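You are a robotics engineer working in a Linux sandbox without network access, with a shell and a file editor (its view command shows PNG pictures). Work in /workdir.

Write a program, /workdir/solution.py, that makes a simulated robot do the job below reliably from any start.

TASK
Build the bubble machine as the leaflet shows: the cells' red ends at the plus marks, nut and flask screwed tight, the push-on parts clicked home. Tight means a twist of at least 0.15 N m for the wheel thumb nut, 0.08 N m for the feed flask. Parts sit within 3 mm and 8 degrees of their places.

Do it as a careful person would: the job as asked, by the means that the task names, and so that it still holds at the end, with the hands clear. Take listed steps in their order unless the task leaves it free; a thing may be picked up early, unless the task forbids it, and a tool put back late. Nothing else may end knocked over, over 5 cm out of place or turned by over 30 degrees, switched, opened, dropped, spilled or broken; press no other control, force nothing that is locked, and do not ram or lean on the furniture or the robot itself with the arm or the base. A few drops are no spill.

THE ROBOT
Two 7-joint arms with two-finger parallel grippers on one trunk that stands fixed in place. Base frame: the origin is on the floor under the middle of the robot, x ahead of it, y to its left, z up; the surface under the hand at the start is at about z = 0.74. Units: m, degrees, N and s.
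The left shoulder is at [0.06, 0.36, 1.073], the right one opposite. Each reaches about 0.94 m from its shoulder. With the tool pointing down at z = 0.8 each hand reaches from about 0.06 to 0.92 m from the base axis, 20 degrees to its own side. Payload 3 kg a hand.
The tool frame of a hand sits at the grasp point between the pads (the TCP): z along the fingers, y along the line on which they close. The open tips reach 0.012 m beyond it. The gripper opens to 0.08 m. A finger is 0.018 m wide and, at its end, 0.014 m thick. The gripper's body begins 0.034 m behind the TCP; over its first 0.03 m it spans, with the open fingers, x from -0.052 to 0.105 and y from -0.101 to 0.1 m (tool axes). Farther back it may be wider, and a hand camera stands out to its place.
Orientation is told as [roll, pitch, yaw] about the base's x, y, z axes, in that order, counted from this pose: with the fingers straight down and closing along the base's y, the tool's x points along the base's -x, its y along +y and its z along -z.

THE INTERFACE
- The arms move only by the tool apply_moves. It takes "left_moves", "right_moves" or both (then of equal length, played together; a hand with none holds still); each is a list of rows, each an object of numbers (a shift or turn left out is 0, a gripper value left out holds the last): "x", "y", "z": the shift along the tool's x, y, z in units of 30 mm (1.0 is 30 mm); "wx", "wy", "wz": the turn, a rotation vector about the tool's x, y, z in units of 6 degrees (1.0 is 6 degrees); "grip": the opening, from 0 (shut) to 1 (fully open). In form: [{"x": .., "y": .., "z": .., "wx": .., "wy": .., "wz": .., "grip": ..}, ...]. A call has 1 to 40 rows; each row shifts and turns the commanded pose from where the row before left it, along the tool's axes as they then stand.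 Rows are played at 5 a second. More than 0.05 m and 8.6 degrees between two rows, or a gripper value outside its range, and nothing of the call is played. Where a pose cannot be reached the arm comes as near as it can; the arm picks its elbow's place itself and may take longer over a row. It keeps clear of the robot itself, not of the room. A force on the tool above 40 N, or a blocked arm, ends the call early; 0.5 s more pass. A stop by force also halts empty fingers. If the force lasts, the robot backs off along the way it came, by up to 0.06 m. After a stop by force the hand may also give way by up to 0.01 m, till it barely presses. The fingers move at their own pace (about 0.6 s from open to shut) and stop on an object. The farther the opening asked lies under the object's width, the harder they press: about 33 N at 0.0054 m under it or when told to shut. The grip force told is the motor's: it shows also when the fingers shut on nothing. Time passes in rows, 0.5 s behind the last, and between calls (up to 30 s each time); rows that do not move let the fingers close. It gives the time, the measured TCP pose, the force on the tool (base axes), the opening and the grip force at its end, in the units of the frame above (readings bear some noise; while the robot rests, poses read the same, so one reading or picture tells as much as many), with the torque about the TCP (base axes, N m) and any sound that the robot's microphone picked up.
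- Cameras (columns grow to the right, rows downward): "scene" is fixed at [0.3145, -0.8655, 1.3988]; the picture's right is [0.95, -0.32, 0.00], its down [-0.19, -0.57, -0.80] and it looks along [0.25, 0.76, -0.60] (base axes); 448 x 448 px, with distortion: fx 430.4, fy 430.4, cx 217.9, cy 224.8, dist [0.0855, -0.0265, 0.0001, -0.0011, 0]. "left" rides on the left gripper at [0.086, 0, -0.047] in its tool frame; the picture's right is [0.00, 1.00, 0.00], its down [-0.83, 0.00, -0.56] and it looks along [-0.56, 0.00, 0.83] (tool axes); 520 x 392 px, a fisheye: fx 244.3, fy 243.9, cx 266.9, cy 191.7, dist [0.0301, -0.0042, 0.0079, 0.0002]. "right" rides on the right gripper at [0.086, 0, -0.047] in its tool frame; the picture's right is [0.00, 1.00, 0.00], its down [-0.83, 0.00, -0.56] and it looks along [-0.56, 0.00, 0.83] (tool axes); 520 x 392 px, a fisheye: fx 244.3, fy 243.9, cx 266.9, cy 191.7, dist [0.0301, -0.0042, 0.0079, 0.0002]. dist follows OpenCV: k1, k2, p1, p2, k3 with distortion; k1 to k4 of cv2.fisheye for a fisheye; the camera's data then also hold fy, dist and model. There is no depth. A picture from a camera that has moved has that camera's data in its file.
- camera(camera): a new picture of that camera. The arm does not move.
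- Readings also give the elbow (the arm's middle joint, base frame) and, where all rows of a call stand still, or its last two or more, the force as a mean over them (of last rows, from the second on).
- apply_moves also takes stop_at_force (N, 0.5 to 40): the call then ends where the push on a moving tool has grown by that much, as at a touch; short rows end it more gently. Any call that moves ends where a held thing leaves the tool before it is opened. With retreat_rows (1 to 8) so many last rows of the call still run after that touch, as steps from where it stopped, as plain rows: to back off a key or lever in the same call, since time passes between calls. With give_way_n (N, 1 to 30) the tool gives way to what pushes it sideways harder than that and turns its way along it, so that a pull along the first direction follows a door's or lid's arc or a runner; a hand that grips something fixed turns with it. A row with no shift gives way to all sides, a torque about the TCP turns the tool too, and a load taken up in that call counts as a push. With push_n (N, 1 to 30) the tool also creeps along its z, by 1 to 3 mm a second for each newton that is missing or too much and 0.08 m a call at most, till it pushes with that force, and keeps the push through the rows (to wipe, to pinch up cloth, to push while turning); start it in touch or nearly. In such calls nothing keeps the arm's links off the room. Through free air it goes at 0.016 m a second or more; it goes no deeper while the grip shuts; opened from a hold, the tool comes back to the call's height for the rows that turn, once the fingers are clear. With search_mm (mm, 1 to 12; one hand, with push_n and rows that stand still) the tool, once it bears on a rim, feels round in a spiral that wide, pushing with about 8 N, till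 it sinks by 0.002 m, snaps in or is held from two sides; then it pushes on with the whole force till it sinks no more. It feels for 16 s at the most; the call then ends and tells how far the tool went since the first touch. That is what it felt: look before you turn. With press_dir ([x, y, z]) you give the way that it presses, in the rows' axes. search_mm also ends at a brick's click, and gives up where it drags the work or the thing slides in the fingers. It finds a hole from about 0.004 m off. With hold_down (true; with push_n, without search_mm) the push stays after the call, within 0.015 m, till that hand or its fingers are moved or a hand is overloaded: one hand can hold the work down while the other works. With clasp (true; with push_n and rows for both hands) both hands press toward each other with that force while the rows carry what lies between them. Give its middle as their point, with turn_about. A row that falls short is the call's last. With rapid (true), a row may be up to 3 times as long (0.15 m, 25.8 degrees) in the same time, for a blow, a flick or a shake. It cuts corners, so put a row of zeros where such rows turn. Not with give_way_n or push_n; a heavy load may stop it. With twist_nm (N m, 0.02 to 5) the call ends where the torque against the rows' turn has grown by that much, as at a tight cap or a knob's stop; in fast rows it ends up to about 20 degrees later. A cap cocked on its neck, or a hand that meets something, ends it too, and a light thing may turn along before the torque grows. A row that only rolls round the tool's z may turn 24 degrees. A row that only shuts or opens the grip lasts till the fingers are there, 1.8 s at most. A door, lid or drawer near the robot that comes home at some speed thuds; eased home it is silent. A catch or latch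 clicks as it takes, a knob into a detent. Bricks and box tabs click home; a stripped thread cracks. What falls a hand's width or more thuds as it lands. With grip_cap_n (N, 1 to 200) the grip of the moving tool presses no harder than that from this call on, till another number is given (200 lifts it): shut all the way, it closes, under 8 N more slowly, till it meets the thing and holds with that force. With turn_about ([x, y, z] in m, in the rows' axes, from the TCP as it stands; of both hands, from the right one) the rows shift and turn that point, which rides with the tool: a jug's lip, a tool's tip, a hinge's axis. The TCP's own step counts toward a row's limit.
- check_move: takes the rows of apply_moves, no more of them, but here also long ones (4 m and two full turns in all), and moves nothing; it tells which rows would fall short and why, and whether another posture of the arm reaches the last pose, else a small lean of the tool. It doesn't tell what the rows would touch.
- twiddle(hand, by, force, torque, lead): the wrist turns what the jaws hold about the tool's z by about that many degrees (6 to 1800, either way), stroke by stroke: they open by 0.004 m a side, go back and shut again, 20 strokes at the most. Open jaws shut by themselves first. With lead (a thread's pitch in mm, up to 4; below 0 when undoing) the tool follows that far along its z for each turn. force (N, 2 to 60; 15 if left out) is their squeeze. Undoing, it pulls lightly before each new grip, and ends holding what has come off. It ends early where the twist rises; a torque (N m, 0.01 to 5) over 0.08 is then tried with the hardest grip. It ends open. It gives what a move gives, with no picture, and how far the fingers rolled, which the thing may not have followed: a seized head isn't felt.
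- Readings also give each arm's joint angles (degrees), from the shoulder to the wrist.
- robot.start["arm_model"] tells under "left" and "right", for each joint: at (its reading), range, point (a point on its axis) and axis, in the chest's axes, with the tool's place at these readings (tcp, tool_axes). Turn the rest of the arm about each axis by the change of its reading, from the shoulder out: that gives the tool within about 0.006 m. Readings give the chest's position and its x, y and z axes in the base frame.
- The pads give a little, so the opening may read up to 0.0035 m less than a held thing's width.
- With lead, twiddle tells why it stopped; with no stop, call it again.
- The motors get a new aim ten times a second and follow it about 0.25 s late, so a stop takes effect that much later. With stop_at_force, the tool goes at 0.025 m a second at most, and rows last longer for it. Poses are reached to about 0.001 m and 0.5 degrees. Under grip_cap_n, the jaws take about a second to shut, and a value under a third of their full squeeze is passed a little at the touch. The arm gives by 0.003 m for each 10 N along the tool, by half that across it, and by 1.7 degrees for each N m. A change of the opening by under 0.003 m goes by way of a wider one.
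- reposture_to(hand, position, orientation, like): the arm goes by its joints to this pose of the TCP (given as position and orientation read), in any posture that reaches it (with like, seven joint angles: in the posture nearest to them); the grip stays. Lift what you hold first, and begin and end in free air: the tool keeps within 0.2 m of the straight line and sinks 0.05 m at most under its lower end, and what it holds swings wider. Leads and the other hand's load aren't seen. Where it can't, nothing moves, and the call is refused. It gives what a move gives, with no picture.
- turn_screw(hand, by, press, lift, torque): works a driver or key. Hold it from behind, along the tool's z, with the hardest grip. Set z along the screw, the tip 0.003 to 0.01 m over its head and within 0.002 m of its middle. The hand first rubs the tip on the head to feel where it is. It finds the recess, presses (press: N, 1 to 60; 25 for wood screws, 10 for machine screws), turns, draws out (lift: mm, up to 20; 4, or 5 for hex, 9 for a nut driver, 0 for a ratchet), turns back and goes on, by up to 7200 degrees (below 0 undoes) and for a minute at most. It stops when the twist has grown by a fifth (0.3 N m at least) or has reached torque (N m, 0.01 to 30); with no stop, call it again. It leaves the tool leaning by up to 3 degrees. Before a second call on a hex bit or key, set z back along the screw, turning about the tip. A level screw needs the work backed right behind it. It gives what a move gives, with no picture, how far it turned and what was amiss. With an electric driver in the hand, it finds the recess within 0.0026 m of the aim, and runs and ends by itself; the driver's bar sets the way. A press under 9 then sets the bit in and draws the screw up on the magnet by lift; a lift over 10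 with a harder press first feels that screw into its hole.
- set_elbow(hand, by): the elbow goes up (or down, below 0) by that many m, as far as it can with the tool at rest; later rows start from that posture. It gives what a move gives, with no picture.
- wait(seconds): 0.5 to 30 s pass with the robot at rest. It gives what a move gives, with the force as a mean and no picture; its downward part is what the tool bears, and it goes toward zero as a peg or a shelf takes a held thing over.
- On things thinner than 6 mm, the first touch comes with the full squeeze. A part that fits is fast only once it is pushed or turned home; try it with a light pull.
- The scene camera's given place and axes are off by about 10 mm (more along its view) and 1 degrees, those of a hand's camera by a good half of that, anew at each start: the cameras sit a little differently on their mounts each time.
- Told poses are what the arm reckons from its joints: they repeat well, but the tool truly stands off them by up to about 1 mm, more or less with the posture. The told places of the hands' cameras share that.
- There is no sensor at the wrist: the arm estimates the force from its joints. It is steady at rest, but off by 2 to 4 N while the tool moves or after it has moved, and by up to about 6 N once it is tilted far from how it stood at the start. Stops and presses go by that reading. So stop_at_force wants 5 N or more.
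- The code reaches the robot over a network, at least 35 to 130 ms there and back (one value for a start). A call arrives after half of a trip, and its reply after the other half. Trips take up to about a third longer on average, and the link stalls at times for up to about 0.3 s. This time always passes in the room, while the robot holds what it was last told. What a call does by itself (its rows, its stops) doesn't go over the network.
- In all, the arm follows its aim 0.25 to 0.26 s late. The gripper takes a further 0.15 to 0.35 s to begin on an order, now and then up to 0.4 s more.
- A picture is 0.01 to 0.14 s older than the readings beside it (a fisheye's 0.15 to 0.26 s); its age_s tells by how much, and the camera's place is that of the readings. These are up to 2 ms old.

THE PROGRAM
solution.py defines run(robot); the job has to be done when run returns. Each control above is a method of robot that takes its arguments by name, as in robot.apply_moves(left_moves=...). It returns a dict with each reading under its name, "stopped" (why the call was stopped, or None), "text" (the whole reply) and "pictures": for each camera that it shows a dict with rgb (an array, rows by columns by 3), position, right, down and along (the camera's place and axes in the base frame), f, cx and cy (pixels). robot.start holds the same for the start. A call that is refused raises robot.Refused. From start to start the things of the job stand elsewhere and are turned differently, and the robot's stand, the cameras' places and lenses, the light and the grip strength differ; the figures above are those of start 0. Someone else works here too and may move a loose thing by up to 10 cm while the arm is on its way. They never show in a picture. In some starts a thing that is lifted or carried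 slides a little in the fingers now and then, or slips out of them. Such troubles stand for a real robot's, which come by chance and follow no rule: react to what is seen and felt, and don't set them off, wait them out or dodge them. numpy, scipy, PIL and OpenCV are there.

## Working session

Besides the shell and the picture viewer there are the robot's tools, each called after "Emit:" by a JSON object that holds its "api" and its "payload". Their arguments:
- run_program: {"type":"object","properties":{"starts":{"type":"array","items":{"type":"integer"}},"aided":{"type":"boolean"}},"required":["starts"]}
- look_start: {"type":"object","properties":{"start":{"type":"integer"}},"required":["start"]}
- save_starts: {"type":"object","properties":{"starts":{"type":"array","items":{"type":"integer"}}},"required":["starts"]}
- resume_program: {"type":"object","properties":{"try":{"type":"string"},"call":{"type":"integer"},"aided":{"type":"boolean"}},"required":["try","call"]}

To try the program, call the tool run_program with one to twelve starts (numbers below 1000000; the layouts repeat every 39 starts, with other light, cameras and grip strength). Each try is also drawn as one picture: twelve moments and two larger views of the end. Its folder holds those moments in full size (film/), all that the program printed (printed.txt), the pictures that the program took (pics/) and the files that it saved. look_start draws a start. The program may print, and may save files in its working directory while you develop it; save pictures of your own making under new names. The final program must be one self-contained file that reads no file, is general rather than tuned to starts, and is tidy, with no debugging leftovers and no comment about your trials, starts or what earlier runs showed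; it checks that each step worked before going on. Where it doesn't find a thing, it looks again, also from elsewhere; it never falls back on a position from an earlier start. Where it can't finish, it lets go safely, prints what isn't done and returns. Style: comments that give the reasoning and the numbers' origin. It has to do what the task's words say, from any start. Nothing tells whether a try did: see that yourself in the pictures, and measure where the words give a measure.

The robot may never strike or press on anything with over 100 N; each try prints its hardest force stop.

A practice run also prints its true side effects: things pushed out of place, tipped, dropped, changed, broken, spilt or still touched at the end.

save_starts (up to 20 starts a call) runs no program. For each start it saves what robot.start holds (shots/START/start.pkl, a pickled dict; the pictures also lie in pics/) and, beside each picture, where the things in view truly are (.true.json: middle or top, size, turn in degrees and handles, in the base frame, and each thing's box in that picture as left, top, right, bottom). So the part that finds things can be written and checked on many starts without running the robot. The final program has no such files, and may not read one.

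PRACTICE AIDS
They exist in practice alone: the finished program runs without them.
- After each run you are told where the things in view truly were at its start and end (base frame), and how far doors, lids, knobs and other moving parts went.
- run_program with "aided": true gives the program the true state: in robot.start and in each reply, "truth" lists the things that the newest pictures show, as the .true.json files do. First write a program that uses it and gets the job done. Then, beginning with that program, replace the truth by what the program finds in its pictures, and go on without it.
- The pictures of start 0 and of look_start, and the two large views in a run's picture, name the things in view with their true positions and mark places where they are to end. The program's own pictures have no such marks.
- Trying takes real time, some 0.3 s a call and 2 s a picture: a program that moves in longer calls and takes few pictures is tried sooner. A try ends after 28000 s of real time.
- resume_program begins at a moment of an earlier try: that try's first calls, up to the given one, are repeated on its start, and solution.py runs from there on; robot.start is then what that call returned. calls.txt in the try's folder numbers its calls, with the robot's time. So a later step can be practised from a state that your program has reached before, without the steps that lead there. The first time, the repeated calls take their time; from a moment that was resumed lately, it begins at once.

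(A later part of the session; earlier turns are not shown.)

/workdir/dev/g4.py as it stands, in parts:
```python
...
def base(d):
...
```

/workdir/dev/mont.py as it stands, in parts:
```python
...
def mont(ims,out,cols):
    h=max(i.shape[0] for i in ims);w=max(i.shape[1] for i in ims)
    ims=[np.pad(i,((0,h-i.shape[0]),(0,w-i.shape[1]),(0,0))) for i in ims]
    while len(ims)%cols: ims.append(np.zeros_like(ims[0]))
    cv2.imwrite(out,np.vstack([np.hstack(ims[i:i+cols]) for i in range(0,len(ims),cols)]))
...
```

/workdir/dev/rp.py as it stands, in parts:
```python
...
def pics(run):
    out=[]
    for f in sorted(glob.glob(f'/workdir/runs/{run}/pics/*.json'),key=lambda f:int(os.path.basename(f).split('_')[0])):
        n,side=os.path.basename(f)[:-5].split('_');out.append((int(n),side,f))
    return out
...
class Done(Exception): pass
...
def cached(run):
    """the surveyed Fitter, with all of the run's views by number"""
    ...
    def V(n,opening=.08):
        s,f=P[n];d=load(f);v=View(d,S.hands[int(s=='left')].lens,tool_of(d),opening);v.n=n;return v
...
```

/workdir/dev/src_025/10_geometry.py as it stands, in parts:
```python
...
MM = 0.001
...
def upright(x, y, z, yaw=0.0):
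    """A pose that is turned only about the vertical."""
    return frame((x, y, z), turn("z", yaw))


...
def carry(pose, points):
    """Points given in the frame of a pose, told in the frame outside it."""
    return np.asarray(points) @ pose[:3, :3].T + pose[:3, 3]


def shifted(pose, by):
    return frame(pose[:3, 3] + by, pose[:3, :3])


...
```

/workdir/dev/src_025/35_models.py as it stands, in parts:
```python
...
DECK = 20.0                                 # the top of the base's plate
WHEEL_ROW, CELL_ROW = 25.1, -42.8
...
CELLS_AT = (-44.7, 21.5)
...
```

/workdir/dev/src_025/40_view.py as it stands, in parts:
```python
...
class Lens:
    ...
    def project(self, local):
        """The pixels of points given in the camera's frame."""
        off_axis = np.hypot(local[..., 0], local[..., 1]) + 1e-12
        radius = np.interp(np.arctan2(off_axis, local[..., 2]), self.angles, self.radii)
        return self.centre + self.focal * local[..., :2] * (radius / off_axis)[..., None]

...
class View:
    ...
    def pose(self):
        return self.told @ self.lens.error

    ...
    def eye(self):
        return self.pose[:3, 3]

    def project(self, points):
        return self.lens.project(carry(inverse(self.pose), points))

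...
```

Emit:
{"api": "run_program", "payload": {"starts": [208,211,212,213,217,224,225,228,241,242,243,244]}}

```text
start 208: the program ran to its end; ended at 1369 s after 591 calls; force stops 0; side effects: none; picture: runs/025_start208/film.png
truly, at the start (base frame, m): machine base middle [0.57, -0.102, 0.792], turned -90.0 degrees; battery cell middle [0.485, 0.1, 0.753], turned 169.0 degrees; battery cell middle [0.588, 0.112, 0.747], turned -111.0 degrees; wheel gearbox middle [0.775, -0.131, 0.785], turned 116.0 degrees; drip dish middle [0.704, 0.132, 0.753], turned 178.0 degrees; foam wick middle [0.407, 0.197, 0.766], turned 48.0 degrees; bubble wand middle [0.425, -0.308, 0.747], turned 109.0 degrees; bubble wand middle [0.474, -0.462, 0.747], turned 16.0 degrees; bubble wand middle [0.629, -0.31, 0.747], turned 96.0 degrees; bubble wand middle [0.495, -0.534, 0.747], turned 6.0 degrees; bubble wand middle [0.492, -0.363, 0.747], turned 94.0 degrees; bubble wand middle [0.607, -0.417, 0.747], turned 24.0 degrees; wheel hub middle [0.725, -0.311, 0.749], turned 4.0 degrees; battery cover middle [0.444, -0.027, 0.75], turned -86.0 degrees; speed knob middle [0.679, 0.065, 0.749], turned -50.0 degrees; fan motor middle [0.433, -0.126, 0.759], turned 113.0 degrees
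truly, at the end (base frame, m): machine base middle [0.569, -0.102, 0.792], turned -90.0 degrees; wheel gearbox middle [0.594, -0.09, 0.805], turned 91.0 degrees; drip dish middle [0.594, -0.166, 0.773], turned 160.0 degrees; foam wick middle [0.593, -0.165, 0.79], turned 23.0 degrees; bubble wand middle [0.542, -0.063, 0.829], turned 152.0 degrees; bubble wand middle [0.643, -0.06, 0.829], turned 32.0 degrees; bubble wand middle [0.645, -0.117, 0.829], turned -28.0 degrees; bubble wand middle [0.544, -0.12, 0.829], turned -149.0 degrees; bubble wand middle [0.595, -0.148, 0.829], turned -88.0 degrees; bubble wand middle [0.592, -0.032, 0.829], turned 92.0 degrees; wheel hub middle [0.594, -0.09, 0.827], turned 91.0 degrees; battery cover middle [0.526, -0.09, 0.77], turned -91.0 degrees; speed knob middle [0.527, 0.008, 0.769], turned -36.0 degrees; fan motor middle [0.595, -0.016, 0.779], turned 127.0 degrees; fan middle [0.594, -0.016, 0.798], turned 125.0 degrees; air duct middle [0.595, -0.016, 0.788], turned -38.0 degrees
the battery cell slipped out of the fingers; trying again
the bubble wand slipped out of the fingers; trying again
the wheel thumb nut slipped out of the fingers; trying again
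The bubble machine is built.

start 211: the program ran to its end; ended at 1160 s after 496 calls; force stops 0; side effects: none; picture: runs/025_start211/film.png
truly, at the start (base frame, m): machine base middle [0.62, 0.048, 0.792], turned -90.0 degrees; battery cell middle [0.451, 0.357, 0.747], turned -161.0 degrees; battery cell middle [0.596, 0.304, 0.747], turned 50.0 degrees; wheel gearbox middle [0.699, 0.356, 0.785], turned -136.0 degrees; drip dish middle [0.53, 0.353, 0.753], turned -99.0 degrees; foam wick middle [0.627, 0.468, 0.766], turned 98.0 degrees; bubble wand middle [0.468, -0.141, 0.747], turned 87.0 degrees; bubble wand middle [0.485, -0.263, 0.747], turned -92.0 degrees; bubble wand middle [0.491, 0.016, 0.747], turned 5.0 degrees; bubble wand middle [0.646, -0.303, 0.747], turned 67.0 degrees; bubble wand middle [0.514, -0.364, 0.747], turned 160.0 degrees; bubble wand middle [0.58, -0.171, 0.747], turned 123.0 degrees; wheel hub middle [0.761, -0.075, 0.749], turned -141.0 degrees; battery cover middle [0.477, 0.139, 0.75], turned -81.0 degrees; speed knob middle [0.439, -0.061, 0.749], turned -104.0 degrees; fan motor middle [0.519, -0.11, 0.759], turned 2.0 degrees
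truly, at the end (base frame, m): machine base middle [0.62, 0.048, 0.792], turned -90.0 degrees; wheel gearbox middle [0.645, 0.06, 0.805], turned -89.0 degrees; drip dish middle [0.645, -0.016, 0.773], turned 31.0 degrees; foam wick middle [0.646, -0.016, 0.79], turned 66.0 degrees; bubble wand middle [0.693, 0.093, 0.829], turned 34.0 degrees; bubble wand middle [0.649, 0.002, 0.829], turned -85.0 degrees; bubble wand middle [0.697, 0.035, 0.829], turned -26.0 degrees; bubble wand middle [0.641, 0.118, 0.829], turned 94.0 degrees; bubble wand middle [0.597, 0.028, 0.829], turned -146.0 degrees; bubble wand middle [0.593, 0.086, 0.829], turned 154.0 degrees; wheel hub middle [0.645, 0.06, 0.827], turned 154.0 degrees; battery cover middle [0.577, 0.06, 0.77], turned -90.0 degrees; speed knob middle [0.577, 0.158, 0.769], turned -136.0 degrees; fan middle [0.645, 0.135, 0.798], turned 54.0 degrees; air duct middle [0.645, 0.135, 0.788], turned -73.0 degrees; wheel thumb nut middle [0.645, 0.06, 0.844], turned 22.0 degrees
The bubble machine is built.

start 212: the program ran to its end; ended at 1191 s after 502 calls; force stops 0; side effects: none; picture: runs/025_start212/film.png
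truly, at the start (base frame, m): machine base middle [0.565, -0.003, 0.792], turned -92.0 degrees; battery cell middle [0.395, 0.154, 0.747], turned 135.0 degrees; battery cell middle [0.512, 0.187, 0.753], turned -176.0 degrees; wheel gearbox middle [0.811, 0.339, 0.785], turned 149.0 degrees; drip dish middle [0.655, 0.338, 0.753], turned -2.0 degrees; foam wick middle [0.654, 0.198, 0.766], turned -10.0 degrees; bubble wand middle [0.483, -0.411, 0.747], turned -97.0 degrees; bubble wand middle [0.591, -0.453, 0.747], turned 174.0 degrees; bubble wand middle [0.519, -0.189, 0.747], turned -86.0 degrees; bubble wand middle [0.793, -0.293, 0.747], turned -157.0 degrees; bubble wand middle [0.558, -0.343, 0.747], turned -34.0 degrees; bubble wand middle [0.582, -0.253, 0.747], turned 110.0 degrees; wheel hub middle [0.719, -0.137, 0.749], turned -7.0 degrees; battery cover middle [0.442, 0.002, 0.75], turned -97.0 degrees; speed knob middle [0.438, -0.154, 0.749], turned -92.0 degrees; fan motor middle [0.58, 0.293, 0.759], turned 30.0 degrees
truly, at the end (base frame, m): machine base middle [0.565, -0.003, 0.792], turned -92.0 degrees; wheel gearbox middle [0.591, 0.008, 0.805], turned 89.0 degrees; drip dish middle [0.589, -0.067, 0.773], turned 98.0 degrees; foam wick middle [0.588, -0.067, 0.79], turned -4.0 degrees; bubble wand middle [0.589, -0.05, 0.829], turned -91.0 degrees; bubble wand middle [0.64, -0.022, 0.829], turned -31.0 degrees; bubble wand middle [0.54, -0.019, 0.829], turned -151.0 degrees; bubble wand middle [0.541, 0.039, 0.829], turned 149.0 degrees; bubble wand middle [0.641, 0.037, 0.829], turned 29.0 degrees; bubble wand middle [0.592, 0.067, 0.829], turned 89.0 degrees; wheel hub middle [0.591, 0.008, 0.827], turned -31.0 degrees; battery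 cover middle [0.523, 0.01, 0.77], turned -92.0 degrees; speed knob middle [0.526, 0.108, 0.769], turned -47.0 degrees; fan middle [0.593, 0.083, 0.798], turned 125.0 degrees; air duct middle [0.593, 0.083, 0.788], turned -83.0 degrees; wheel thumb nut middle [0.591, 0.008, 0.844], turned 106.0 degrees
The bubble machine is built.

start 213: the program ran to its end; ended at 1093 s after 482 calls; force stops 0; side effects: none; picture: runs/025_start213/film.png
truly, at the start (base frame, m): machine base middle [0.631, -0.057, 0.792], turned -87.0 degrees; battery cell middle [0.44, 0.15, 0.747], turned 47.0 degrees; battery cell middle [0.513, 0.214, 0.747], turned -33.0 degrees; wheel gearbox middle [0.583, 0.318, 0.785], turned 9.0 degrees; drip dish middle [0.673, 0.415, 0.753], turned -146.0 degrees; foam wick middle [0.685, 0.322, 0.766], turned 169.0 degrees; bubble wand middle [0.479, -0.288, 0.747], turned -90.0 degrees; bubble wand middle [0.854, -0.394, 0.747], turned -47.0 degrees; bubble wand middle [0.579, -0.267, 0.747], turned 45.0 degrees; bubble wand middle [0.614, -0.379, 0.747], turned -22.0 degrees; bubble wand middle [0.504, -0.437, 0.747], turned -23.0 degrees; bubble wand middle [0.847, -0.258, 0.747], turned -143.0 degrees; wheel hub middle [0.703, -0.257, 0.749], turned -86.0 degrees; battery cover middle [0.5, -0.029, 0.75], turned -86.0 degrees; speed knob middle [0.503, -0.205, 0.749], turned -57.0 degrees; fan motor middle [0.626, 0.113, 0.759], turned 13.0 degrees
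truly, at the end (base frame, m): machine base middle [0.631, -0.056, 0.792], turned -86.0 degrees; wheel gearbox middle [0.655, -0.043, 0.805], turned -85.0 degrees; drip dish middle [0.66, -0.119, 0.773], turned -142.0 degrees; foam wick middle [0.66, -0.119, 0.79], turned 156.0 degrees; bubble wand middle [0.606, -0.074, 0.829], turned -148.0 degrees; bubble wand middle [0.706, -0.071, 0.829], turned -28.0 degrees; bubble wand middle [0.653, 0.015, 0.829], turned 92.0 degrees; bubble wand middle [0.604, -0.015, 0.829], turned 152.0 degrees; bubble wand middle [0.705, -0.012, 0.829], turned 32.0 degrees; bubble wand middle [0.657, -0.101, 0.829], turned -88.0 degrees; wheel hub middle [0.655, -0.043, 0.827], turned -88.0 degrees; battery cover middle [0.587, -0.047, 0.77], turned -87.0 degrees; speed knob middle [0.581, 0.05, 0.769], turned -9.0 degrees; fan motor middle [0.65, 0.032, 0.779], turned 62.0 degrees; fan middle [0.65, 0.032, 0.798], turned 129.0 degrees; air duct middle [0.65, 0.032, 0.788], turned -169.0 degrees
The bubble machine is built.

start 217: the program ran to its end; ended at 1358 s after 570 calls; force stops 0; side effects: none; picture: runs/025_start217/film.png
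truly, at the start (base frame, m): machine base middle [0.613, -0.048, 0.792], turned -92.0 degrees; battery cell middle [0.481, 0.126, 0.753], turned -180.0 degrees; battery cell middle [0.516, 0.203, 0.751], turned 59.0 degrees; wheel gearbox middle [0.597, 0.161, 0.785], turned 98.0 degrees; drip dish middle [0.732, 0.33, 0.753], turned 104.0 degrees; foam wick middle [0.664, 0.246, 0.766], turned -120.0 degrees; bubble wand middle [0.526, -0.364, 0.747], turned 66.0 degrees; bubble wand middle [0.458, -0.469, 0.747], turned 89.0 degrees; bubble wand middle [0.735, -0.393, 0.747], turned 99.0 degrees; bubble wand middle [0.484, -0.126, 0.747], turned -99.0 degrees; bubble wand middle [0.508, -0.235, 0.747], turned -152.0 degrees; bubble wand middle [0.575, -0.473, 0.747], turned -88.0 degrees; wheel hub middle [0.774, -0.26, 0.749], turned -117.0 degrees; battery cover middle [0.472, -0.008, 0.75], turned -91.0 degrees; speed knob middle [0.424, -0.19, 0.749], turned -37.0 degrees; fan motor middle [0.716, 0.12, 0.759], turned 180.0 degrees
truly, at the end (base frame, m): machine base middle [0.613, -0.048, 0.792], turned -92.0 degrees; wheel gearbox middle [0.638, -0.038, 0.805], turned 89.0 degrees; drip dish middle [0.637, -0.113, 0.773], turned -108.0 degrees; foam wick middle [0.638, -0.113, 0.79], turned -129.0 degrees; bubble wand middle [0.689, -0.008, 0.829], turned 31.0 degrees; bubble wand middle [0.588, -0.008, 0.829], turned 150.0 degrees; bubble wand middle [0.689, -0.067, 0.829], turned -30.0 degrees; bubble wand middle [0.639, 0.021, 0.829], turned 90.0 degrees; bubble wand middle [0.588, -0.066, 0.829], turned -150.0 degrees; bubble wand middle [0.637, -0.096, 0.829], turned -91.0 degrees; wheel hub middle [0.638, -0.038, 0.827], turned -31.0 degrees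; battery cover middle [0.57, -0.035, 0.77], turned -92.0 degrees; speed knob middle [0.573, 0.062, 0.769], turned -26.0 degrees; fan motor middle [0.641, 0.037, 0.779], turned -138.0 degrees; fan middle [0.641, 0.037, 0.798], turned -19.0 degrees; air duct middle [0.641, 0.037, 0.788], turned 168.0 degrees
the fingers didn't close on the battery cell; trying again
the bubble wand isn't where it was; trying again
The bubble machine is built.

start 224: the program ran to its end; ended at 1282 s after 536 calls; force stops 0; side effects: none; picture: runs/025_start224/film.png
truly, at the start (base frame, m): machine base middle [0.488, 0.025, 0.792], turned -95.0 degrees; battery cell middle [0.324, 0.332, 0.747], turned 162.0 degrees; battery cell middle [0.395, 0.297, 0.747], turned 85.0 degrees; wheel gearbox middle [0.593, 0.455, 0.785], turned -120.0 degrees; drip dish middle [0.619, 0.239, 0.753], turned 98.0 degrees; foam wick middle [0.362, 0.442, 0.766], turned 116.0 degrees; bubble wand middle [0.328, -0.151, 0.747], turned -151.0 degrees; bubble wand middle [0.442, -0.198, 0.747], turned 73.0 degrees; bubble wand middle [0.579, -0.421, 0.747], turned 18.0 degrees; bubble wand middle [0.388, -0.317, 0.747], turned 150.0 degrees; bubble wand middle [0.654, -0.34, 0.747], turned 112.0 degrees; bubble wand middle [0.363, -0.462, 0.747], turned -168.0 degrees; wheel hub middle [0.55, -0.202, 0.749], turned -161.0 degrees; battery cover middle [0.354, -0.016, 0.75], turned -80.0 degrees; speed knob middle [0.352, -0.23, 0.749], turned 70.0 degrees; fan motor middle [0.533, 0.337, 0.759], turned -93.0 degrees
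truly, at the end (base frame, m): machine base middle [0.481, 0.09, 0.792], turned -91.0 degrees; wheel gearbox middle [0.506, 0.101, 0.805], turned -90.0 degrees; drip dish middle [0.506, 0.025, 0.773], turned -176.0 degrees; foam wick middle [0.506, 0.026, 0.79], turned 40.0 degrees; bubble wand middle [0.507, 0.043, 0.829], turned -90.0 degrees; bubble wand middle [0.506, 0.159, 0.829], turned 91.0 degrees; bubble wand middle [0.456, 0.13, 0.829], turned 150.0 degrees; bubble wand middle [0.557, 0.072, 0.829], turned -29.0 degrees; bubble wand middle [0.557, 0.131, 0.829], turned 31.0 degrees; bubble wand middle [0.457, 0.072, 0.829], turned -149.0 degrees; wheel hub middle [0.507, 0.101, 0.827], turned -150.0 degrees; battery cover middle [0.438, 0.102, 0.77], turned -90.0 degrees; speed knob middle [0.44, 0.2, 0.769], turned 101.0 degrees; fan middle [0.507, 0.176, 0.798], turned -163.0 degrees; air duct middle [0.507, 0.176, 0.788], turned -92.0 degrees; wheel thumb nut middle [0.506, 0.101, 0.844], turned -105.0 degrees
the left hand was stopped in row 9 (left hand): the arm was blocked (arm near the robot's body); the commanded pose is now the measured one; trying again
the left hand was stopped in row 2 (left hand): the arm was blocked (arm near the robot's body); the commanded pose is now the measured one
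the left hand was stopped in row 2 (left hand): the arm was blocked (arm near the robot's body); the commanded pose is now the measured one
The bubble machine is built.

start 225: the program ran to its end; ended at 1243 s after 522 calls; force stops 0; side effects: none; picture: runs/025_start225/film.png
truly, at the start (base frame, m): machine base middle [0.62, -0.102, 0.792], turned -90.0 degrees; battery cell middle [0.459, 0.188, 0.747], turned -131.0 degrees; battery cell middle [0.565, 0.126, 0.753], turned -174.0 degrees; wheel gearbox middle [0.626, 0.113, 0.785], turned 70.0 degrees; drip dish middle [0.568, 0.261, 0.753], turned 134.0 degrees; foam wick middle [0.467, 0.039, 0.766], turned 6.0 degrees; bubble wand middle [0.788, -0.295, 0.747], turned -172.0 degrees; bubble wand middle [0.671, -0.299, 0.747], turned 85.0 degrees; bubble wand middle [0.625, -0.575, 0.747], turned -69.0 degrees; bubble wand middle [0.5, -0.398, 0.747], turned 0.0 degrees; bubble wand middle [0.61, -0.302, 0.747], turned -83.0 degrees; bubble wand middle [0.493, -0.472, 0.747], turned -168.0 degrees; wheel hub middle [0.803, -0.48, 0.749], turned -4.0 degrees; battery cover middle [0.486, -0.06, 0.75], turned -91.0 degrees; speed knob middle [0.537, -0.296, 0.749], turned -98.0 degrees; fan motor middle [0.45, -0.182, 0.759], turned 102.0 degrees
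truly, at the end (base frame, m): machine base middle [0.62, -0.102, 0.792], turned -90.0 degrees; wheel gearbox middle [0.645, -0.09, 0.805], turned 91.0 degrees; drip dish middle [0.645, -0.165, 0.773], turned 147.0 degrees; foam wick middle [0.646, -0.166, 0.79], turned -15.0 degrees; bubble wand middle [0.594, -0.119, 0.829], turned -150.0 degrees; bubble wand middle [0.594, -0.061, 0.829], turned 151.0 degrees; bubble wand middle [0.695, -0.061, 0.829], turned 31.0 degrees; bubble wand middle [0.644, -0.032, 0.829], turned 91.0 degrees; bubble wand middle [0.695, -0.119, 0.829], turned -29.0 degrees; bubble wand middle [0.645, -0.148, 0.829], turned -90.0 degrees; wheel hub middle [0.645, -0.09, 0.827], turned 30.0 degrees; battery cover middle [0.577, -0.09, 0.77], turned -90.0 degrees; speed knob middle [0.577, 0.008, 0.769], turned -38.0 degrees; fan motor middle [0.645, -0.015, 0.779], turned 117.0 degrees; fan middle [0.645, -0.015, 0.798], turned -162.0 degrees; air duct middle [0.645, -0.015, 0.788], turned -91.0 degrees
The bubble machine is built.

start 228: the program ran to its end; ended at 1262 s after 545 calls; force stops 0; side effects: none; picture: runs/025_start228/film.png
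truly, at the start (base frame, m): machine base middle [0.525, -0.083, 0.792], turned -85.0 degrees; battery cell middle [0.509, 0.156, 0.747], turned 114.0 degrees; battery cell middle [0.561, 0.106, 0.747], turned -16.0 degrees; wheel gearbox middle [0.336, 0.011, 0.785], turned 91.0 degrees; drip dish middle [0.453, 0.209, 0.753], turned 38.0 degrees; foam wick middle [0.37, 0.224, 0.766], turned -64.0 degrees; bubble wand middle [0.371, -0.186, 0.747], turned 93.0 degrees; bubble wand middle [0.434, -0.454, 0.747], turned 73.0 degrees; bubble wand middle [0.525, -0.275, 0.747], turned -119.0 degrees; bubble wand middle [0.433, -0.346, 0.747], turned -112.0 degrees; bubble wand middle [0.716, -0.457, 0.747], turned 57.0 degrees; bubble wand middle [0.53, -0.437, 0.747], turned -179.0 degrees; wheel hub middle [0.673, -0.301, 0.749], turned -160.0 degrees; battery cover middle [0.392, -0.036, 0.75], turned -82.0 degrees; speed knob middle [0.356, -0.308, 0.749], turned 30.0 degrees; fan motor middle [0.74, 0.172, 0.759], turned 44.0 degrees
truly, at the end (base frame, m): machine base middle [0.525, -0.083, 0.792], turned -85.0 degrees; wheel gearbox middle [0.549, -0.069, 0.805], turned 96.0 degrees; drip dish middle [0.555, -0.143, 0.773], turned 27.0 degrees; foam wick middle [0.556, -0.143, 0.79], turned -83.0 degrees; bubble wand middle [0.496, -0.045, 0.829], turned 156.0 degrees; bubble wand middle [0.596, -0.035, 0.829], turned 37.0 degrees; bubble wand middle [0.554, -0.127, 0.829], turned -84.0 degrees; bubble wand middle [0.501, -0.103, 0.829], turned -144.0 degrees; bubble wand middle [0.543, -0.011, 0.829], turned 96.0 degrees; bubble wand middle [0.602, -0.093, 0.829], turned -24.0 degrees; wheel hub middle [0.549, -0.069, 0.827], turned -145.0 degrees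; battery cover middle [0.481, -0.075, 0.77], turned -85.0 degrees; speed knob middle [0.473, 0.023, 0.769], turned 5.0 degrees; fan middle [0.543, 0.005, 0.798], turned -14.0 degrees; air duct middle [0.542, 0.005, 0.788], turned 170.0 degrees; wheel thumb nut middle [0.549, -0.069, 0.844], turned 55.0 degrees
the battery cell slipped out of the fingers; trying again
The bubble machine is built.

start 241: the program ran to its end; ended at 1188 s after 490 calls; force stops 0; side effects: none; picture: runs/025_start241/film.png
truly, at the start (base frame, m): machine base middle [0.583, 0.018, 0.792], turned -92.0 degrees; battery cell middle [0.415, 0.297, 0.747], turned 140.0 degrees; battery cell middle [0.631, 0.26, 0.747], turned -31.0 degrees; wheel gearbox middle [0.479, 0.298, 0.785], turned 74.0 degrees; drip dish middle [0.453, 0.45, 0.753], turned 63.0 degrees; foam wick middle [0.549, 0.376, 0.766], turned -169.0 degrees; bubble wand middle [0.631, -0.414, 0.747], turned -57.0 degrees; bubble wand middle [0.469, -0.389, 0.747], turned -70.0 degrees; bubble wand middle [0.814, -0.308, 0.747], turned -158.0 degrees; bubble wand middle [0.647, -0.197, 0.747], turned 71.0 degrees; bubble wand middle [0.507, -0.194, 0.747], turned 48.0 degrees; bubble wand middle [0.419, -0.147, 0.747], turned -136.0 degrees; wheel hub middle [0.767, -0.192, 0.749], turned 56.0 degrees; battery cover middle [0.418, 0.003, 0.75], turned 95.0 degrees; speed knob middle [0.513, -0.265, 0.749], turned 1.0 degrees; fan motor middle [0.71, 0.02, 0.759], turned 164.0 degrees
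truly, at the end (base frame, m): machine base middle [0.582, 0.019, 0.792], turned -92.0 degrees; wheel gearbox middle [0.608, 0.03, 0.805], turned 88.0 degrees; drip dish middle [0.605, -0.046, 0.773], turned 148.0 degrees; foam wick middle [0.606, -0.047, 0.79], turned -164.0 degrees; bubble wand middle [0.656, -0.003, 0.829], turned -34.0 degrees; bubble wand middle [0.556, 0.004, 0.829], turned -154.0 degrees; bubble wand middle [0.56, 0.062, 0.829], turned 146.0 degrees; bubble wand middle [0.661, 0.054, 0.829], turned 26.0 degrees; bubble wand middle [0.613, 0.087, 0.829], turned 86.0 degrees; bubble wand middle [0.603, -0.029, 0.829], turned -94.0 degrees; wheel hub middle [0.608, 0.029, 0.827], turned 85.0 degrees; battery cover middle [0.54, 0.032, 0.77], turned 87.0 degrees; speed knob middle [0.544, 0.13, 0.769], turned -17.0 degrees; fan middle [0.611, 0.104, 0.798], turned -165.0 degrees; air duct middle [0.611, 0.104, 0.788], turned -31.0 degrees; wheel thumb nut middle [0.608, 0.03, 0.844], turned -83.0 degrees
The bubble machine is built.

start 242: the program ran to its end; ended at 1147 s after 496 calls; force stops 0; side effects: none; picture: runs/025_start242/film.png
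truly, at the start (base frame, m): machine base middle [0.503, 0.029, 0.792], turned -85.0 degrees; battery cell middle [0.477, 0.36, 0.747], turned 2.0 degrees; battery cell middle [0.5, 0.388, 0.747], turned 171.0 degrees; wheel gearbox middle [0.593, 0.313, 0.785], turned -80.0 degrees; drip dish middle [0.634, 0.408, 0.753], turned -135.0 degrees; foam wick middle [0.326, 0.042, 0.766], turned -55.0 degrees; bubble wand middle [0.523, -0.187, 0.747], turned 98.0 degrees; bubble wand middle [0.388, -0.27, 0.747], turned -156.0 degrees; bubble wand middle [0.389, -0.363, 0.747], turned -102.0 degrees; bubble wand middle [0.373, -0.091, 0.747], turned 106.0 degrees; bubble wand middle [0.506, -0.286, 0.747], turned 177.0 degrees; bubble wand middle [0.703, -0.276, 0.747], turned 153.0 degrees; wheel hub middle [0.698, -0.127, 0.749], turned 101.0 degrees; battery cover middle [0.386, 0.13, 0.75], turned -88.0 degrees; speed knob middle [0.365, -0.19, 0.749], turned 45.0 degrees; fan motor middle [0.71, 0.073, 0.759], turned -118.0 degrees
truly, at the end (base frame, m): machine base middle [0.503, 0.028, 0.792], turned -85.0 degrees; wheel gearbox middle [0.527, 0.042, 0.805], turned -84.0 degrees; drip dish middle [0.534, -0.033, 0.773], turned -133.0 degrees; foam wick middle [0.534, -0.033, 0.79], turned -108.0 degrees; bubble wand middle [0.522, 0.1, 0.829], turned 95.0 degrees; bubble wand middle [0.479, 0.009, 0.829], turned -146.0 degrees; bubble wand middle [0.475, 0.067, 0.829], turned 155.0 degrees; bubble wand middle [0.575, 0.075, 0.829], turned 35.0 degrees; bubble wand middle [0.531, -0.016, 0.829], turned -85.0 degrees; bubble wand middle [0.579, 0.017, 0.829], turned -26.0 degrees; wheel hub middle [0.527, 0.042, 0.827], turned 154.0 degrees; battery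 cover middle [0.459, 0.036, 0.77], turned -85.0 degrees; speed knob middle [0.451, 0.134, 0.769], turned 47.0 degrees; fan middle [0.521, 0.117, 0.798], turned -157.0 degrees; air duct middle [0.521, 0.117, 0.788], turned 78.0 degrees; wheel thumb nut middle [0.527, 0.042, 0.844], turned -144.0 degrees
The bubble machine is built.

start 243: the program ran to its end; ended at 1398 s after 592 calls; force stops 0; side effects: none; picture: runs/025_start243/film.png
truly, at the start (base frame, m): machine base middle [0.5, -0.091, 0.792], turned -89.0 degrees; battery cell middle [0.36, 0.086, 0.752], turned 1.0 degrees; battery cell middle [0.527, 0.134, 0.747], turned 78.0 degrees; wheel gearbox middle [0.528, 0.324, 0.785], turned 117.0 degrees; drip dish middle [0.595, 0.169, 0.753], turned -127.0 degrees; foam wick middle [0.577, 0.098, 0.766], turned 34.0 degrees; bubble wand middle [0.376, -0.173, 0.747], turned 57.0 degrees; bubble wand middle [0.409, -0.311, 0.747], turned -88.0 degrees; bubble wand middle [0.534, -0.542, 0.747], turned 0.0 degrees; bubble wand middle [0.375, -0.414, 0.747], turned -86.0 degrees; bubble wand middle [0.342, -0.323, 0.747], turned -85.0 degrees; bubble wand middle [0.545, -0.455, 0.747], turned -143.0 degrees; wheel hub middle [0.719, -0.202, 0.749], turned 101.0 degrees; battery cover middle [0.377, -0.035, 0.75], turned -98.0 degrees; speed knob middle [0.617, -0.225, 0.749], turned -129.0 degrees; fan motor middle [0.387, 0.228, 0.759], turned -114.0 degrees
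truly, at the end (base frame, m): machine base middle [0.5, -0.092, 0.792], turned -89.0 degrees; wheel gearbox middle [0.525, -0.079, 0.805], turned 93.0 degrees; drip dish middle [0.528, -0.155, 0.773], turned -70.0 degrees; foam wick middle [0.528, -0.155, 0.79], turned 17.0 degrees; bubble wand middle [0.575, -0.049, 0.829], turned 32.0 degrees; bubble wand middle [0.475, -0.109, 0.829], turned -149.0 degrees; bubble wand middle [0.525, -0.021, 0.829], turned 91.0 degrees; bubble wand middle [0.474, -0.05, 0.829], turned 151.0 degrees; bubble wand middle [0.576, -0.107, 0.829], turned -29.0 degrees; bubble wand middle [0.526, -0.137, 0.829], turned -89.0 degrees; wheel hub middle [0.525, -0.079, 0.827], turned 151.0 degrees; battery cover middle [0.457, -0.081, 0.77], turned -88.0 degrees; speed knob middle [0.455, 0.017, 0.769], turned -173.0 degrees; fan motor middle [0.523, -0.004, 0.779], turned -172.0 degrees; fan middle [0.523, -0.004, 0.798], turned -17.0 degrees; air duct middle [0.523, -0.004, 0.788], turned -95.0 degrees
The bubble machine is built.

start 244: the program ran to its end; ended at 1116 s after 476 calls; force stops 0; side effects: none; picture: runs/025_start244/film.png
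truly, at the start (base frame, m): machine base middle [0.579, -0.104, 0.792], turned -90.0 degrees; battery cell middle [0.386, 0.161, 0.747], turned -111.0 degrees; battery cell middle [0.502, 0.124, 0.753], turned -97.0 degrees; wheel gearbox middle [0.661, 0.252, 0.785], turned -69.0 degrees; drip dish middle [0.54, 0.251, 0.753], turned 73.0 degrees; foam wick middle [0.448, 0.25, 0.766], turned 27.0 degrees; bubble wand middle [0.423, -0.33, 0.747], turned 48.0 degrees; bubble wand middle [0.462, -0.156, 0.747], turned 95.0 degrees; bubble wand middle [0.596, -0.514, 0.747], turned -25.0 degrees; bubble wand middle [0.538, -0.41, 0.747], turned -87.0 degrees; bubble wand middle [0.525, -0.3, 0.747], turned 107.0 degrees; bubble wand middle [0.677, -0.365, 0.747], turned 115.0 degrees; wheel hub middle [0.395, -0.474, 0.749], turned -122.0 degrees; battery cover middle [0.441, -0.009, 0.75], turned -71.0 degrees; speed knob middle [0.399, -0.128, 0.749], turned 105.0 degrees; fan motor middle [0.434, 0.339, 0.759], turned 37.0 degrees
truly, at the end (base frame, m): machine base middle [0.578, -0.105, 0.792], turned -90.0 degrees; wheel gearbox middle [0.603, -0.093, 0.805], turned -89.0 degrees; drip dish middle [0.604, -0.168, 0.773], turned 51.0 degrees; foam wick middle [0.604, -0.168, 0.79], turned 23.0 degrees; bubble wand middle [0.553, -0.123, 0.829], turned -149.0 degrees; bubble wand middle [0.603, -0.035, 0.829], turned 91.0 degrees; bubble wand middle [0.653, -0.063, 0.829], turned 31.0 degrees; bubble wand middle [0.604, -0.151, 0.829], turned -89.0 degrees; bubble wand middle [0.552, -0.065, 0.829], turned 151.0 degrees; bubble wand middle [0.654, -0.122, 0.829], turned -29.0 degrees; wheel hub middle [0.603, -0.093, 0.827], turned -29.0 degrees;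 battery cover middle [0.535, -0.093, 0.77], turned -90.0 degrees; speed knob middle [0.535, 0.005, 0.769], turned 180.0 degrees; fan motor middle [0.603, -0.018, 0.779], turned -39.0 degrees; fan middle [0.603, -0.018, 0.798], turned -162.0 degrees; air duct middle [0.603, -0.018, 0.788], turned 44.0 degrees
The bubble machine is built.
```

```bash
cd /workdir/dev; cp ../solution.py final_025.py; cat s3.py | head -40; (timeout 280 python s3.py 025_start208 025_start211 025_start212 025_start213 025_start217 025_start224 > /tmp/s3a 2>&1 &  timeout 280 python s3.py 025_start225 025_start228 025_start241 025_start242 025_start243 025_start244 > /tmp/s3b 2>&1; wait); cat /tmp/s3a /tmp/s3b | cut -c1-200
```

```text
from rp import *
for run in sys.argv[1:]:
    S=cached(run);B=S.bench
    while step:=B.open_step():
        kind,parent,seats=step;p=next(p for p in B.parts if p.kind==kind and p.parent is None);n=min(seats)
        p.parent,p.number=parent,n;B.place(p,parent.pose@seats[n])
    fl,arm=B.named('flask'),B.named('arm');vs=[S.V(n) for n in S.ns[-4:]]
    for v in vs[1:]+vs[1:]: ok=B.measure_base(v)
    B.measure_mounted(B.named('hub'),v)
    pa,ag=fit(vs[1:],arm.shape,arm.pose,ALL_SIX,B.bodies([arm]),(8,5,3,2,2,2),doubt=(5*MM,.2))
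    print(run,ok,'arm',round(ag,2),twist_of(inverse(arm.pose)@pa)*(1e3,1e3,1e3,57.3,57.3,57.3))
    best=max((fit(vs[1:],fl.shape,shifted(fl.pose,np.array(d)*MM),ALL_SIX,B.bodies([fl]),(12,8,5,3,2,2),doubt=(10*MM,.2)) for d in ((0,0,0),(0,0,-5),(3,0,-3),(-3,0,-3),(0,3,-3),(0,-3,-3))),key=lambda f:f[1])
    print('   flask',round(best[1],2),twist_of(inverse(fl.pose)@best[0])*(1e3,1e3,1e3,57.3,57.3,57.3),'on arm',twist_of(inverse(pa@fl.seat)@best[0])*(1e3,1e3,1e3,57.3,57.3,57.3),flush=True)
    if run.endswith('203'): save([over(v,fl.shape,best[0],B.bodies([fl]),str(v.n)) for v in vs]+[over(v,arm.shape,pa,[*B.bodies([arm,fl]),(fl.shape,best[0])],str(v.n)) for v in vs])
025_start208 True arm 0.83 [-0.586 -0.531  0.057 -0.744  1.145 -0.621]
   flask 0.93 [-0.094 -1.327 -0.773 -0.373 -0.361  0.04 ] on arm [ 0.425 -0.275  0.211  0.373 -1.508  0.654]
025_start211 True arm 0.76 [-0.613 -0.654 -1.765 -0.158  0.668  0.476]
   flask 0.85 [ 0.108 -0.385 -2.125 -0.047 -0.742  0.729] on arm [ 0.676 -0.18   0.254  0.104 -1.41   0.252]
025_start212 True arm 0.81 [-0.698  0.006 -0.191 -0.092  1.614 -0.71 ]
   flask 0.92 [ 0.969 -0.672 -0.713 -0.538 -1.679 -0.976] on arm [ 1.553 -0.02   0.988 -0.422 -3.295 -0.275]
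025_start213 True arm 0.82 [-0.51  -0.751 -0.767 -0.396  0.499  0.245]
   flask 0.83 [-0.214 -0.863 -1.031 -0.404 -0.501  0.393] on arm [ 0.26  -0.364  0.19  -0.011 -1.001  0.144]
025_start217 True arm 0.81 [-0.172 -0.521 -0.177 -0.899  0.832  0.117]
   flask 0.84 [ 0.232 -0.966 -0.986 -0.769 -0.203  0.584] on arm [ 0.351 -0.608 -0.057  0.126 -1.039  0.46 ]
025_start224 True arm 0.78 [-0.174  0.04  -0.778 -0.272 -0.003 -0.019]
   flask 0.9 [ 0.022  0.101 -1.359 -0.106  0.015 -0.257] on arm [ 0.196  0.062 -0.584  0.165  0.019 -0.237]
025_start225 True arm 0.85 [-0.015 -0.39  -0.659 -0.341  0.723 -0.104]
   flask 0.86 [ 0.184 -0.393 -1.226 -0.189  0.218  0.063] on arm [ 0.151  0.069  0.093  0.152 -0.506  0.167]
025_start228 True arm 0.86 [-0.697 -0.62  -0.751 -0.693  1.082  0.187]
   flask 0.91 [-0.376 -0.772 -1.119 -0.55  -0.119  0.158] on arm [ 0.243 -0.373  0.615  0.142 -1.201 -0.036]
025_start241 True arm 0.79 [-0.609 -0.393 -1.202 -0.683 -0.068 -0.05 ]
   flask 0.9 [-0.553 -0.688 -1.691 -0.423 -0.36   0.142] on arm [ 0.061 -0.291 -0.554  0.26  -0.292  0.19 ]
025_start242 True arm 0.78 [-0.708  0.245 -1.711 -0.016 -0.543 -0.717]
   flask 0.89 [-0.345 -0.515 -1.862 -0.198 -0.727  1.553] on arm [ 0.402 -0.106 -0.647 -0.17  -0.185  2.271]
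025_start243 True arm 0.85 [-0.677 -0.222 -0.291  0.015  0.351  0.041]
   flask 0.91 [-0.534 -0.681 -0.666 -0.816  0.064  2.184] on arm [ 0.12  -0.495 -0.056 -0.837 -0.286  2.141]
025_start244 True arm 0.81 [-0.271 -0.577  0.006 -0.278  0.241 -0.276]
   flask 0.92 [-0.254 -1.207 -0.59  -0.554 -0.074  0.124] on arm [ 0.005 -0.396 -0.38  -0.277 -0.316  0.398]
```

View /workdir/runs/025_start224/film.png

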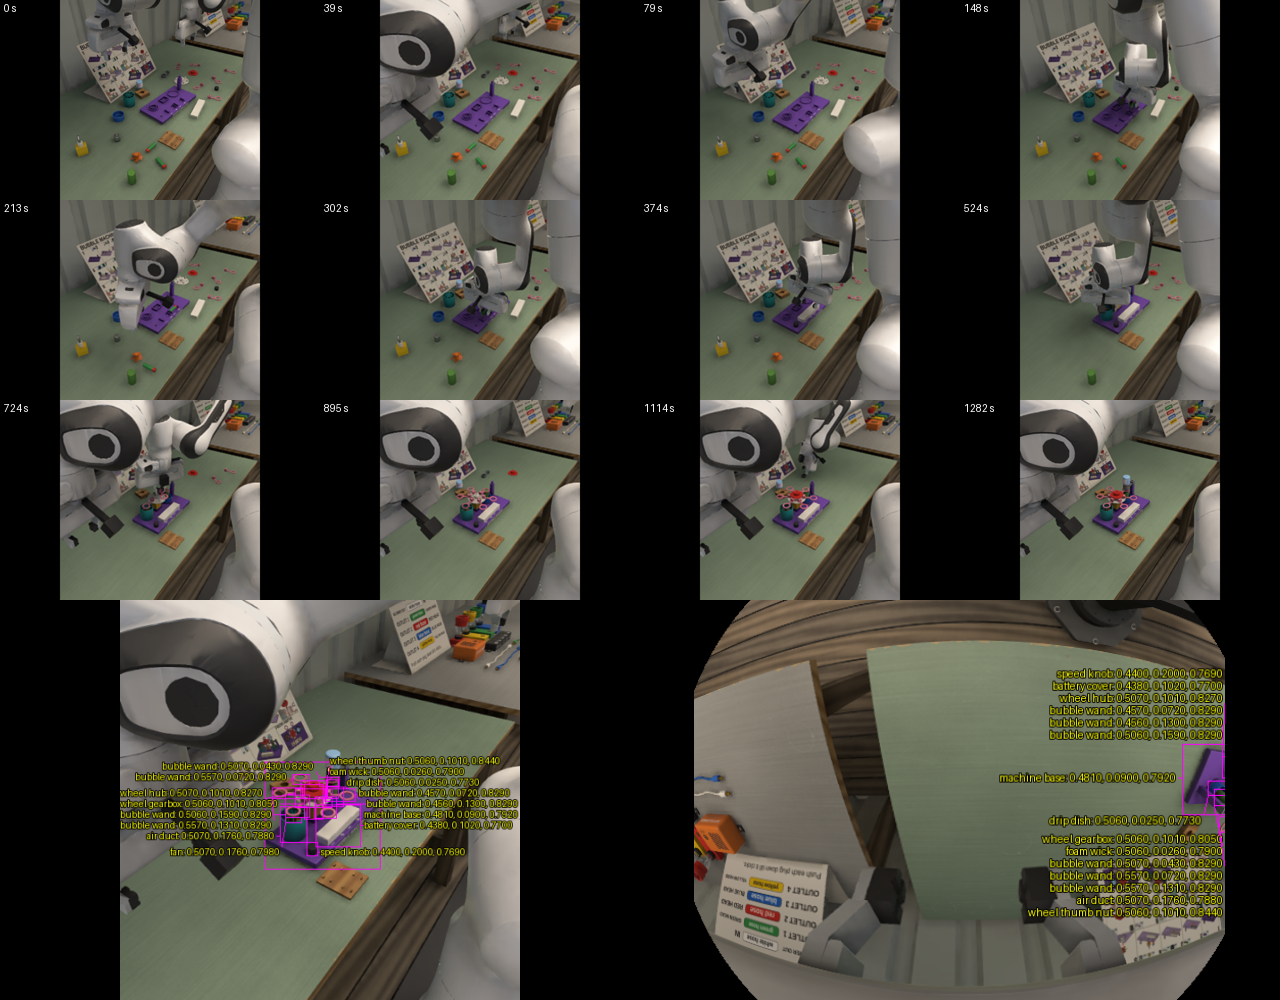

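```bash
cd /workdir/dev; cat rp.py | head -60; cat r9.py; grep -n '"cell"' ../src/37_kinds.py; grep -n -i "plus" ../src/*.py | head
```

```text
"""replay the survey of a final-build run from its pictures"""
from st import *
import glob,json,os,sys
def pics(run):
    out=[]
    for f in sorted(glob.glob(f'/workdir/runs/{run}/pics/*.json'),key=lambda f:int(os.path.basename(f).split('_')[0])):
        n,side=os.path.basename(f)[:-5].split('_');out.append((int(n),side,f))
    return out
def load(f):
    d=json.load(open(f));d['rgb']=cv2.imread(f[:-5]+'.png')[:,:,::-1].copy();return d
def tool_of(d):
    R=np.array([d['right'],d['down'],d['along']]).T;u,_,vt=np.linalg.svd(R)
    return frame(d['position'],u@vt)@inverse(CAMERA_MOUNT)
class Rb:
    class Refused(Exception): pass
class Done(Exception): pass
def scout(run,verbose=False):
    P=pics(run);rb=Rb();st={s:load(f) for n,s,f in P if n==0 and s!='scene'}
    rb.start={'pictures':st}
    for s in st:
        T=tool_of(st[s]);rb.start[s+'_position']=T[:3,3];rb.start[s+'_orientation']=Rotation.from_matrix(T[:3,:3]@HAND_DOWN.T).as_euler('xyz',degrees=True);rb.start[s+'_gripper_width']=.08
    S=Fitter(rb);S.queue=[p for p in P if p[0]>0];S.seen=[]
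    def look_at(point,height=.25,wrist=0,pitch=0,hand=None):
        n,s,f=S.queue.pop(0);d=load(f);h=S.hands[int(s=='left')];v=View(d,h.lens,tool_of(d),.08);v.n=n;S.seen.append(v)
        if verbose: print('look',n,s,np.round(point,3),np.round(v.eye,3))
        return v
    S.look_at=look_at
    return S
def survey_only(run):
    S=scout(run)
    def stop(*a,**k): raise Done
    S.find=stop
    try: S.survey()
    except Done: pass
    del S.find
    return S
def cached(run):
    """the surveyed Fitter, with all of the run's views by number"""
    fn=f'/tmp/sv2_{run}.pkl'
    S=scout(run)
    if not os.path.exists(fn):
        S=survey_only(run);B=S.bench
        pickle.dump(([(t.pose,t.last_seen) for t in (B.base,B.leaflet,*B.parts)],B.top,B.inside,[(h.lens.error,h.lens.table_hue) for h in S.hands]),open(fn,'wb'))
    st,top,ins,ls=pickle.load(open(fn,'rb'));B=S.bench;B.top,B.inside=top,ins
    for t,(p,l) in zip((B.base,B.leaflet,*B.parts),st): t.pose,t.last_seen=p,l
    for h,(e,u) in zip(S.hands,ls): h.lens.error,h.lens.table_hue=e,u
    P={n:(s,f) for n,s,f in pics(run) if n}
    def V(n,opening=.08):
        s,f=P[n];d=load(f);v=View(d,S.hands[int(s=='left')].lens,tool_of(d),opening);v.n=n;return v
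    S.V=V;S.ns=sorted(P);return S
G['dev_finds']=lambda *a:None
np.set_printoptions(precision=3,suppress=True)
from rp import *
run=sys.argv[1];a,b=int(sys.argv[2]),int(sys.argv[3])
P=[p for p in pics(run) if p[1]!='scene' and a<=p[0]<=b]
for n,s,f in P: T=tool_of(load(f));print(n,s[0],(T[:3,3]*1000).round().astype(int),round(180-lean_of(T)),end=' | ')
if len(sys.argv)>4:
    ims=[cv2.putText(cv2.imread(f[:-5]+'.png'),f'{n}{s}',(3,14),0,.5,(255,255,0),1) for n,s,f in P]
    mont(ims,'/workdir/v/b.png',int(sys.argv[4]))
25:    "cell": Kind("battery cell", "green", 0, (ON_SIDE, UPRIGHT), (-6.5, 0, 25), 13.6, 11.5, (0, 180)),
84:    if kind == "cell" and abs(lean - 90) < 3 and middle[2] < TABLE_Z + 16 * MM:
111:    return [("cell", "base", [seat(x - 25, CELL_ROW, DECK + 7) @ tipped(ON_SIDE) for x in CELLS_AT]),
../src/35_models.py:30:        pieces.append(block("white", (x + 16.8, x + 19.2), (-68.5, -58.5), ink))        # the upright of the plus
../src/37_kinds.py:110:    # A cell's z points to its red end, and the plus marks are at the post's side.
```

```bash
cd /workdir/dev; grep -n "def project" -A12 ../src/40_view.py | head -30; cat > s11.py <<'E'
from rp import *
ims=[]
for k in (208,211,212,213,217,224,225,228,241,242,243,244):
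    run=f'025_start{k}';S=cached(run);B=S.bench
    if k==224: B.base.pose=shifted(B.base.pose@upright(0,0,0,4.5),np.array([-.007,.065,0]))
    seats=[carry(B.base.pose,np.array([x,CELL_ROW,DECK+7])*MM) for x in CELLS_AT]
    gx,gy=np.meshgrid(np.linspace(-100,100,400),np.linspace(CELL_ROW+40,CELL_ROW-40,160))
    pts=carry(B.base.pose,np.c_[gx.ravel()+np.mean(CELLS_AT),gy.ravel(),np.full(gx.size,DECK+7)]*MM)
    best=None
    for n in S.ns[14:50]:
        v=S.V(n)
        if np.linalg.norm(v.eye[:2]-np.mean(seats,0)[:2])>.25: continue
        uv=v.pixels(pts) if hasattr(v,'pixels') else v.project(pts)
        uv=uv[0] if isinstance(uv,tuple) else uv
        f=[p for p in pics(run) if p[0]==n][0][2];im=cv2.imread(f[:-5]+'.png')
        r=cv2.remap(im,uv[:,0].reshape(gx.shape).astype('f4'),uv[:,1].reshape(gx.shape).astype('f4'),cv2.INTER_LINEAR)
        c=r[70:90].astype(float)+5;g=(c[...,1]>1.45*c[...,2])&(c[...,1]>1.15*c[...,0])
        sc=min(g[:,:200].sum(),g[:,200:].sum())
        if best is None or sc>best[0]: best=(sc,n,r)
    ims.append(cv2.putText(np.clip(best[2]*1.4,0,255).astype('u1'),f'{k} #{best[1]}',(3,14),0,.5,(255,255,0),1))
mont(ims,'/workdir/v/b.png',3)
E
timeout 200 python s11.py; python r9.py 025_start224 60 200
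```

```text
18:    def project(self, local):
19-        """The pixels of points given in the camera's frame."""
20-        off_axis = np.hypot(local[..., 0], local[..., 1]) + 1e-12
21-        radius = np.interp(np.arctan2(off_axis, local[..., 2]), self.angles, self.radii)
22-        return self.centre + self.focal * local[..., :2] * (radius / off_axis)[..., None]
23-
24-    def rays(self, pixels):
25-        """The unit rays through pixels, in the camera's frame."""
26-        flat = (pixels - self.centre) / self.focal
27-        radius = np.linalg.norm(flat, axis=-1, keepdims=True) + 1e-12
28-        angle = np.interp(radius, self.radii, self.angles)
29-        return np.concatenate([flat / radius * np.sin(angle), np.cos(angle)], axis=-1)
30-
--
62:    def project(self, points):
63-        return self.lens.project(carry(inverse(self.pose), points))
64-
65-    def rays(self, pixels):
66-        return self.lens.rays(pixels) @ self.pose[:3, :3].T
67-
68-    def shows(self, pixels, margin=4):
69-        """Whether pixels lie in the picture and inside the lens's circle (1.12 rad off the axis)."""
70-        size = np.array(self.rgb.shape[1::-1])
71-        return (((pixels > margin) & (pixels < size - 1 - margin)).all(axis=-1)
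72-                & (np.linalg.norm((pixels - self.lens.centre) / self.lens.focal, axis=-1) < 1.12))
73-
74-    def sample(self, pixels, image=None):
62 l [594 500 963] 0 | 67 l [354 498 962] 0 | 71 l [376 291 962] 0 | 77 l [394 298 798] 0 | 87 l [438  69 798] 0 | 94 l [438  69 818] 0 | 100 l [310 299 789] 45 | 120 l [388 408 942] 0 | 124 l [395 356 942] 0 | 129 l [363 374 849] 12 | 133 l [427 378 848] 12 | 138 l [413 369 848] 12 | 143 l [346 354 800] 23 | 151 l [434 556 788] 22 | 159 l [434 556 798] 0 | 168 l [439 136 798] 0 | 174 l [439 137 818] 0 | 179 l [ 352 -230  800] 0 | 188 l [440 201 799] 0 | 195 l [440 202 813] 0 | 199 l [354 -17 800] 0 | 
```

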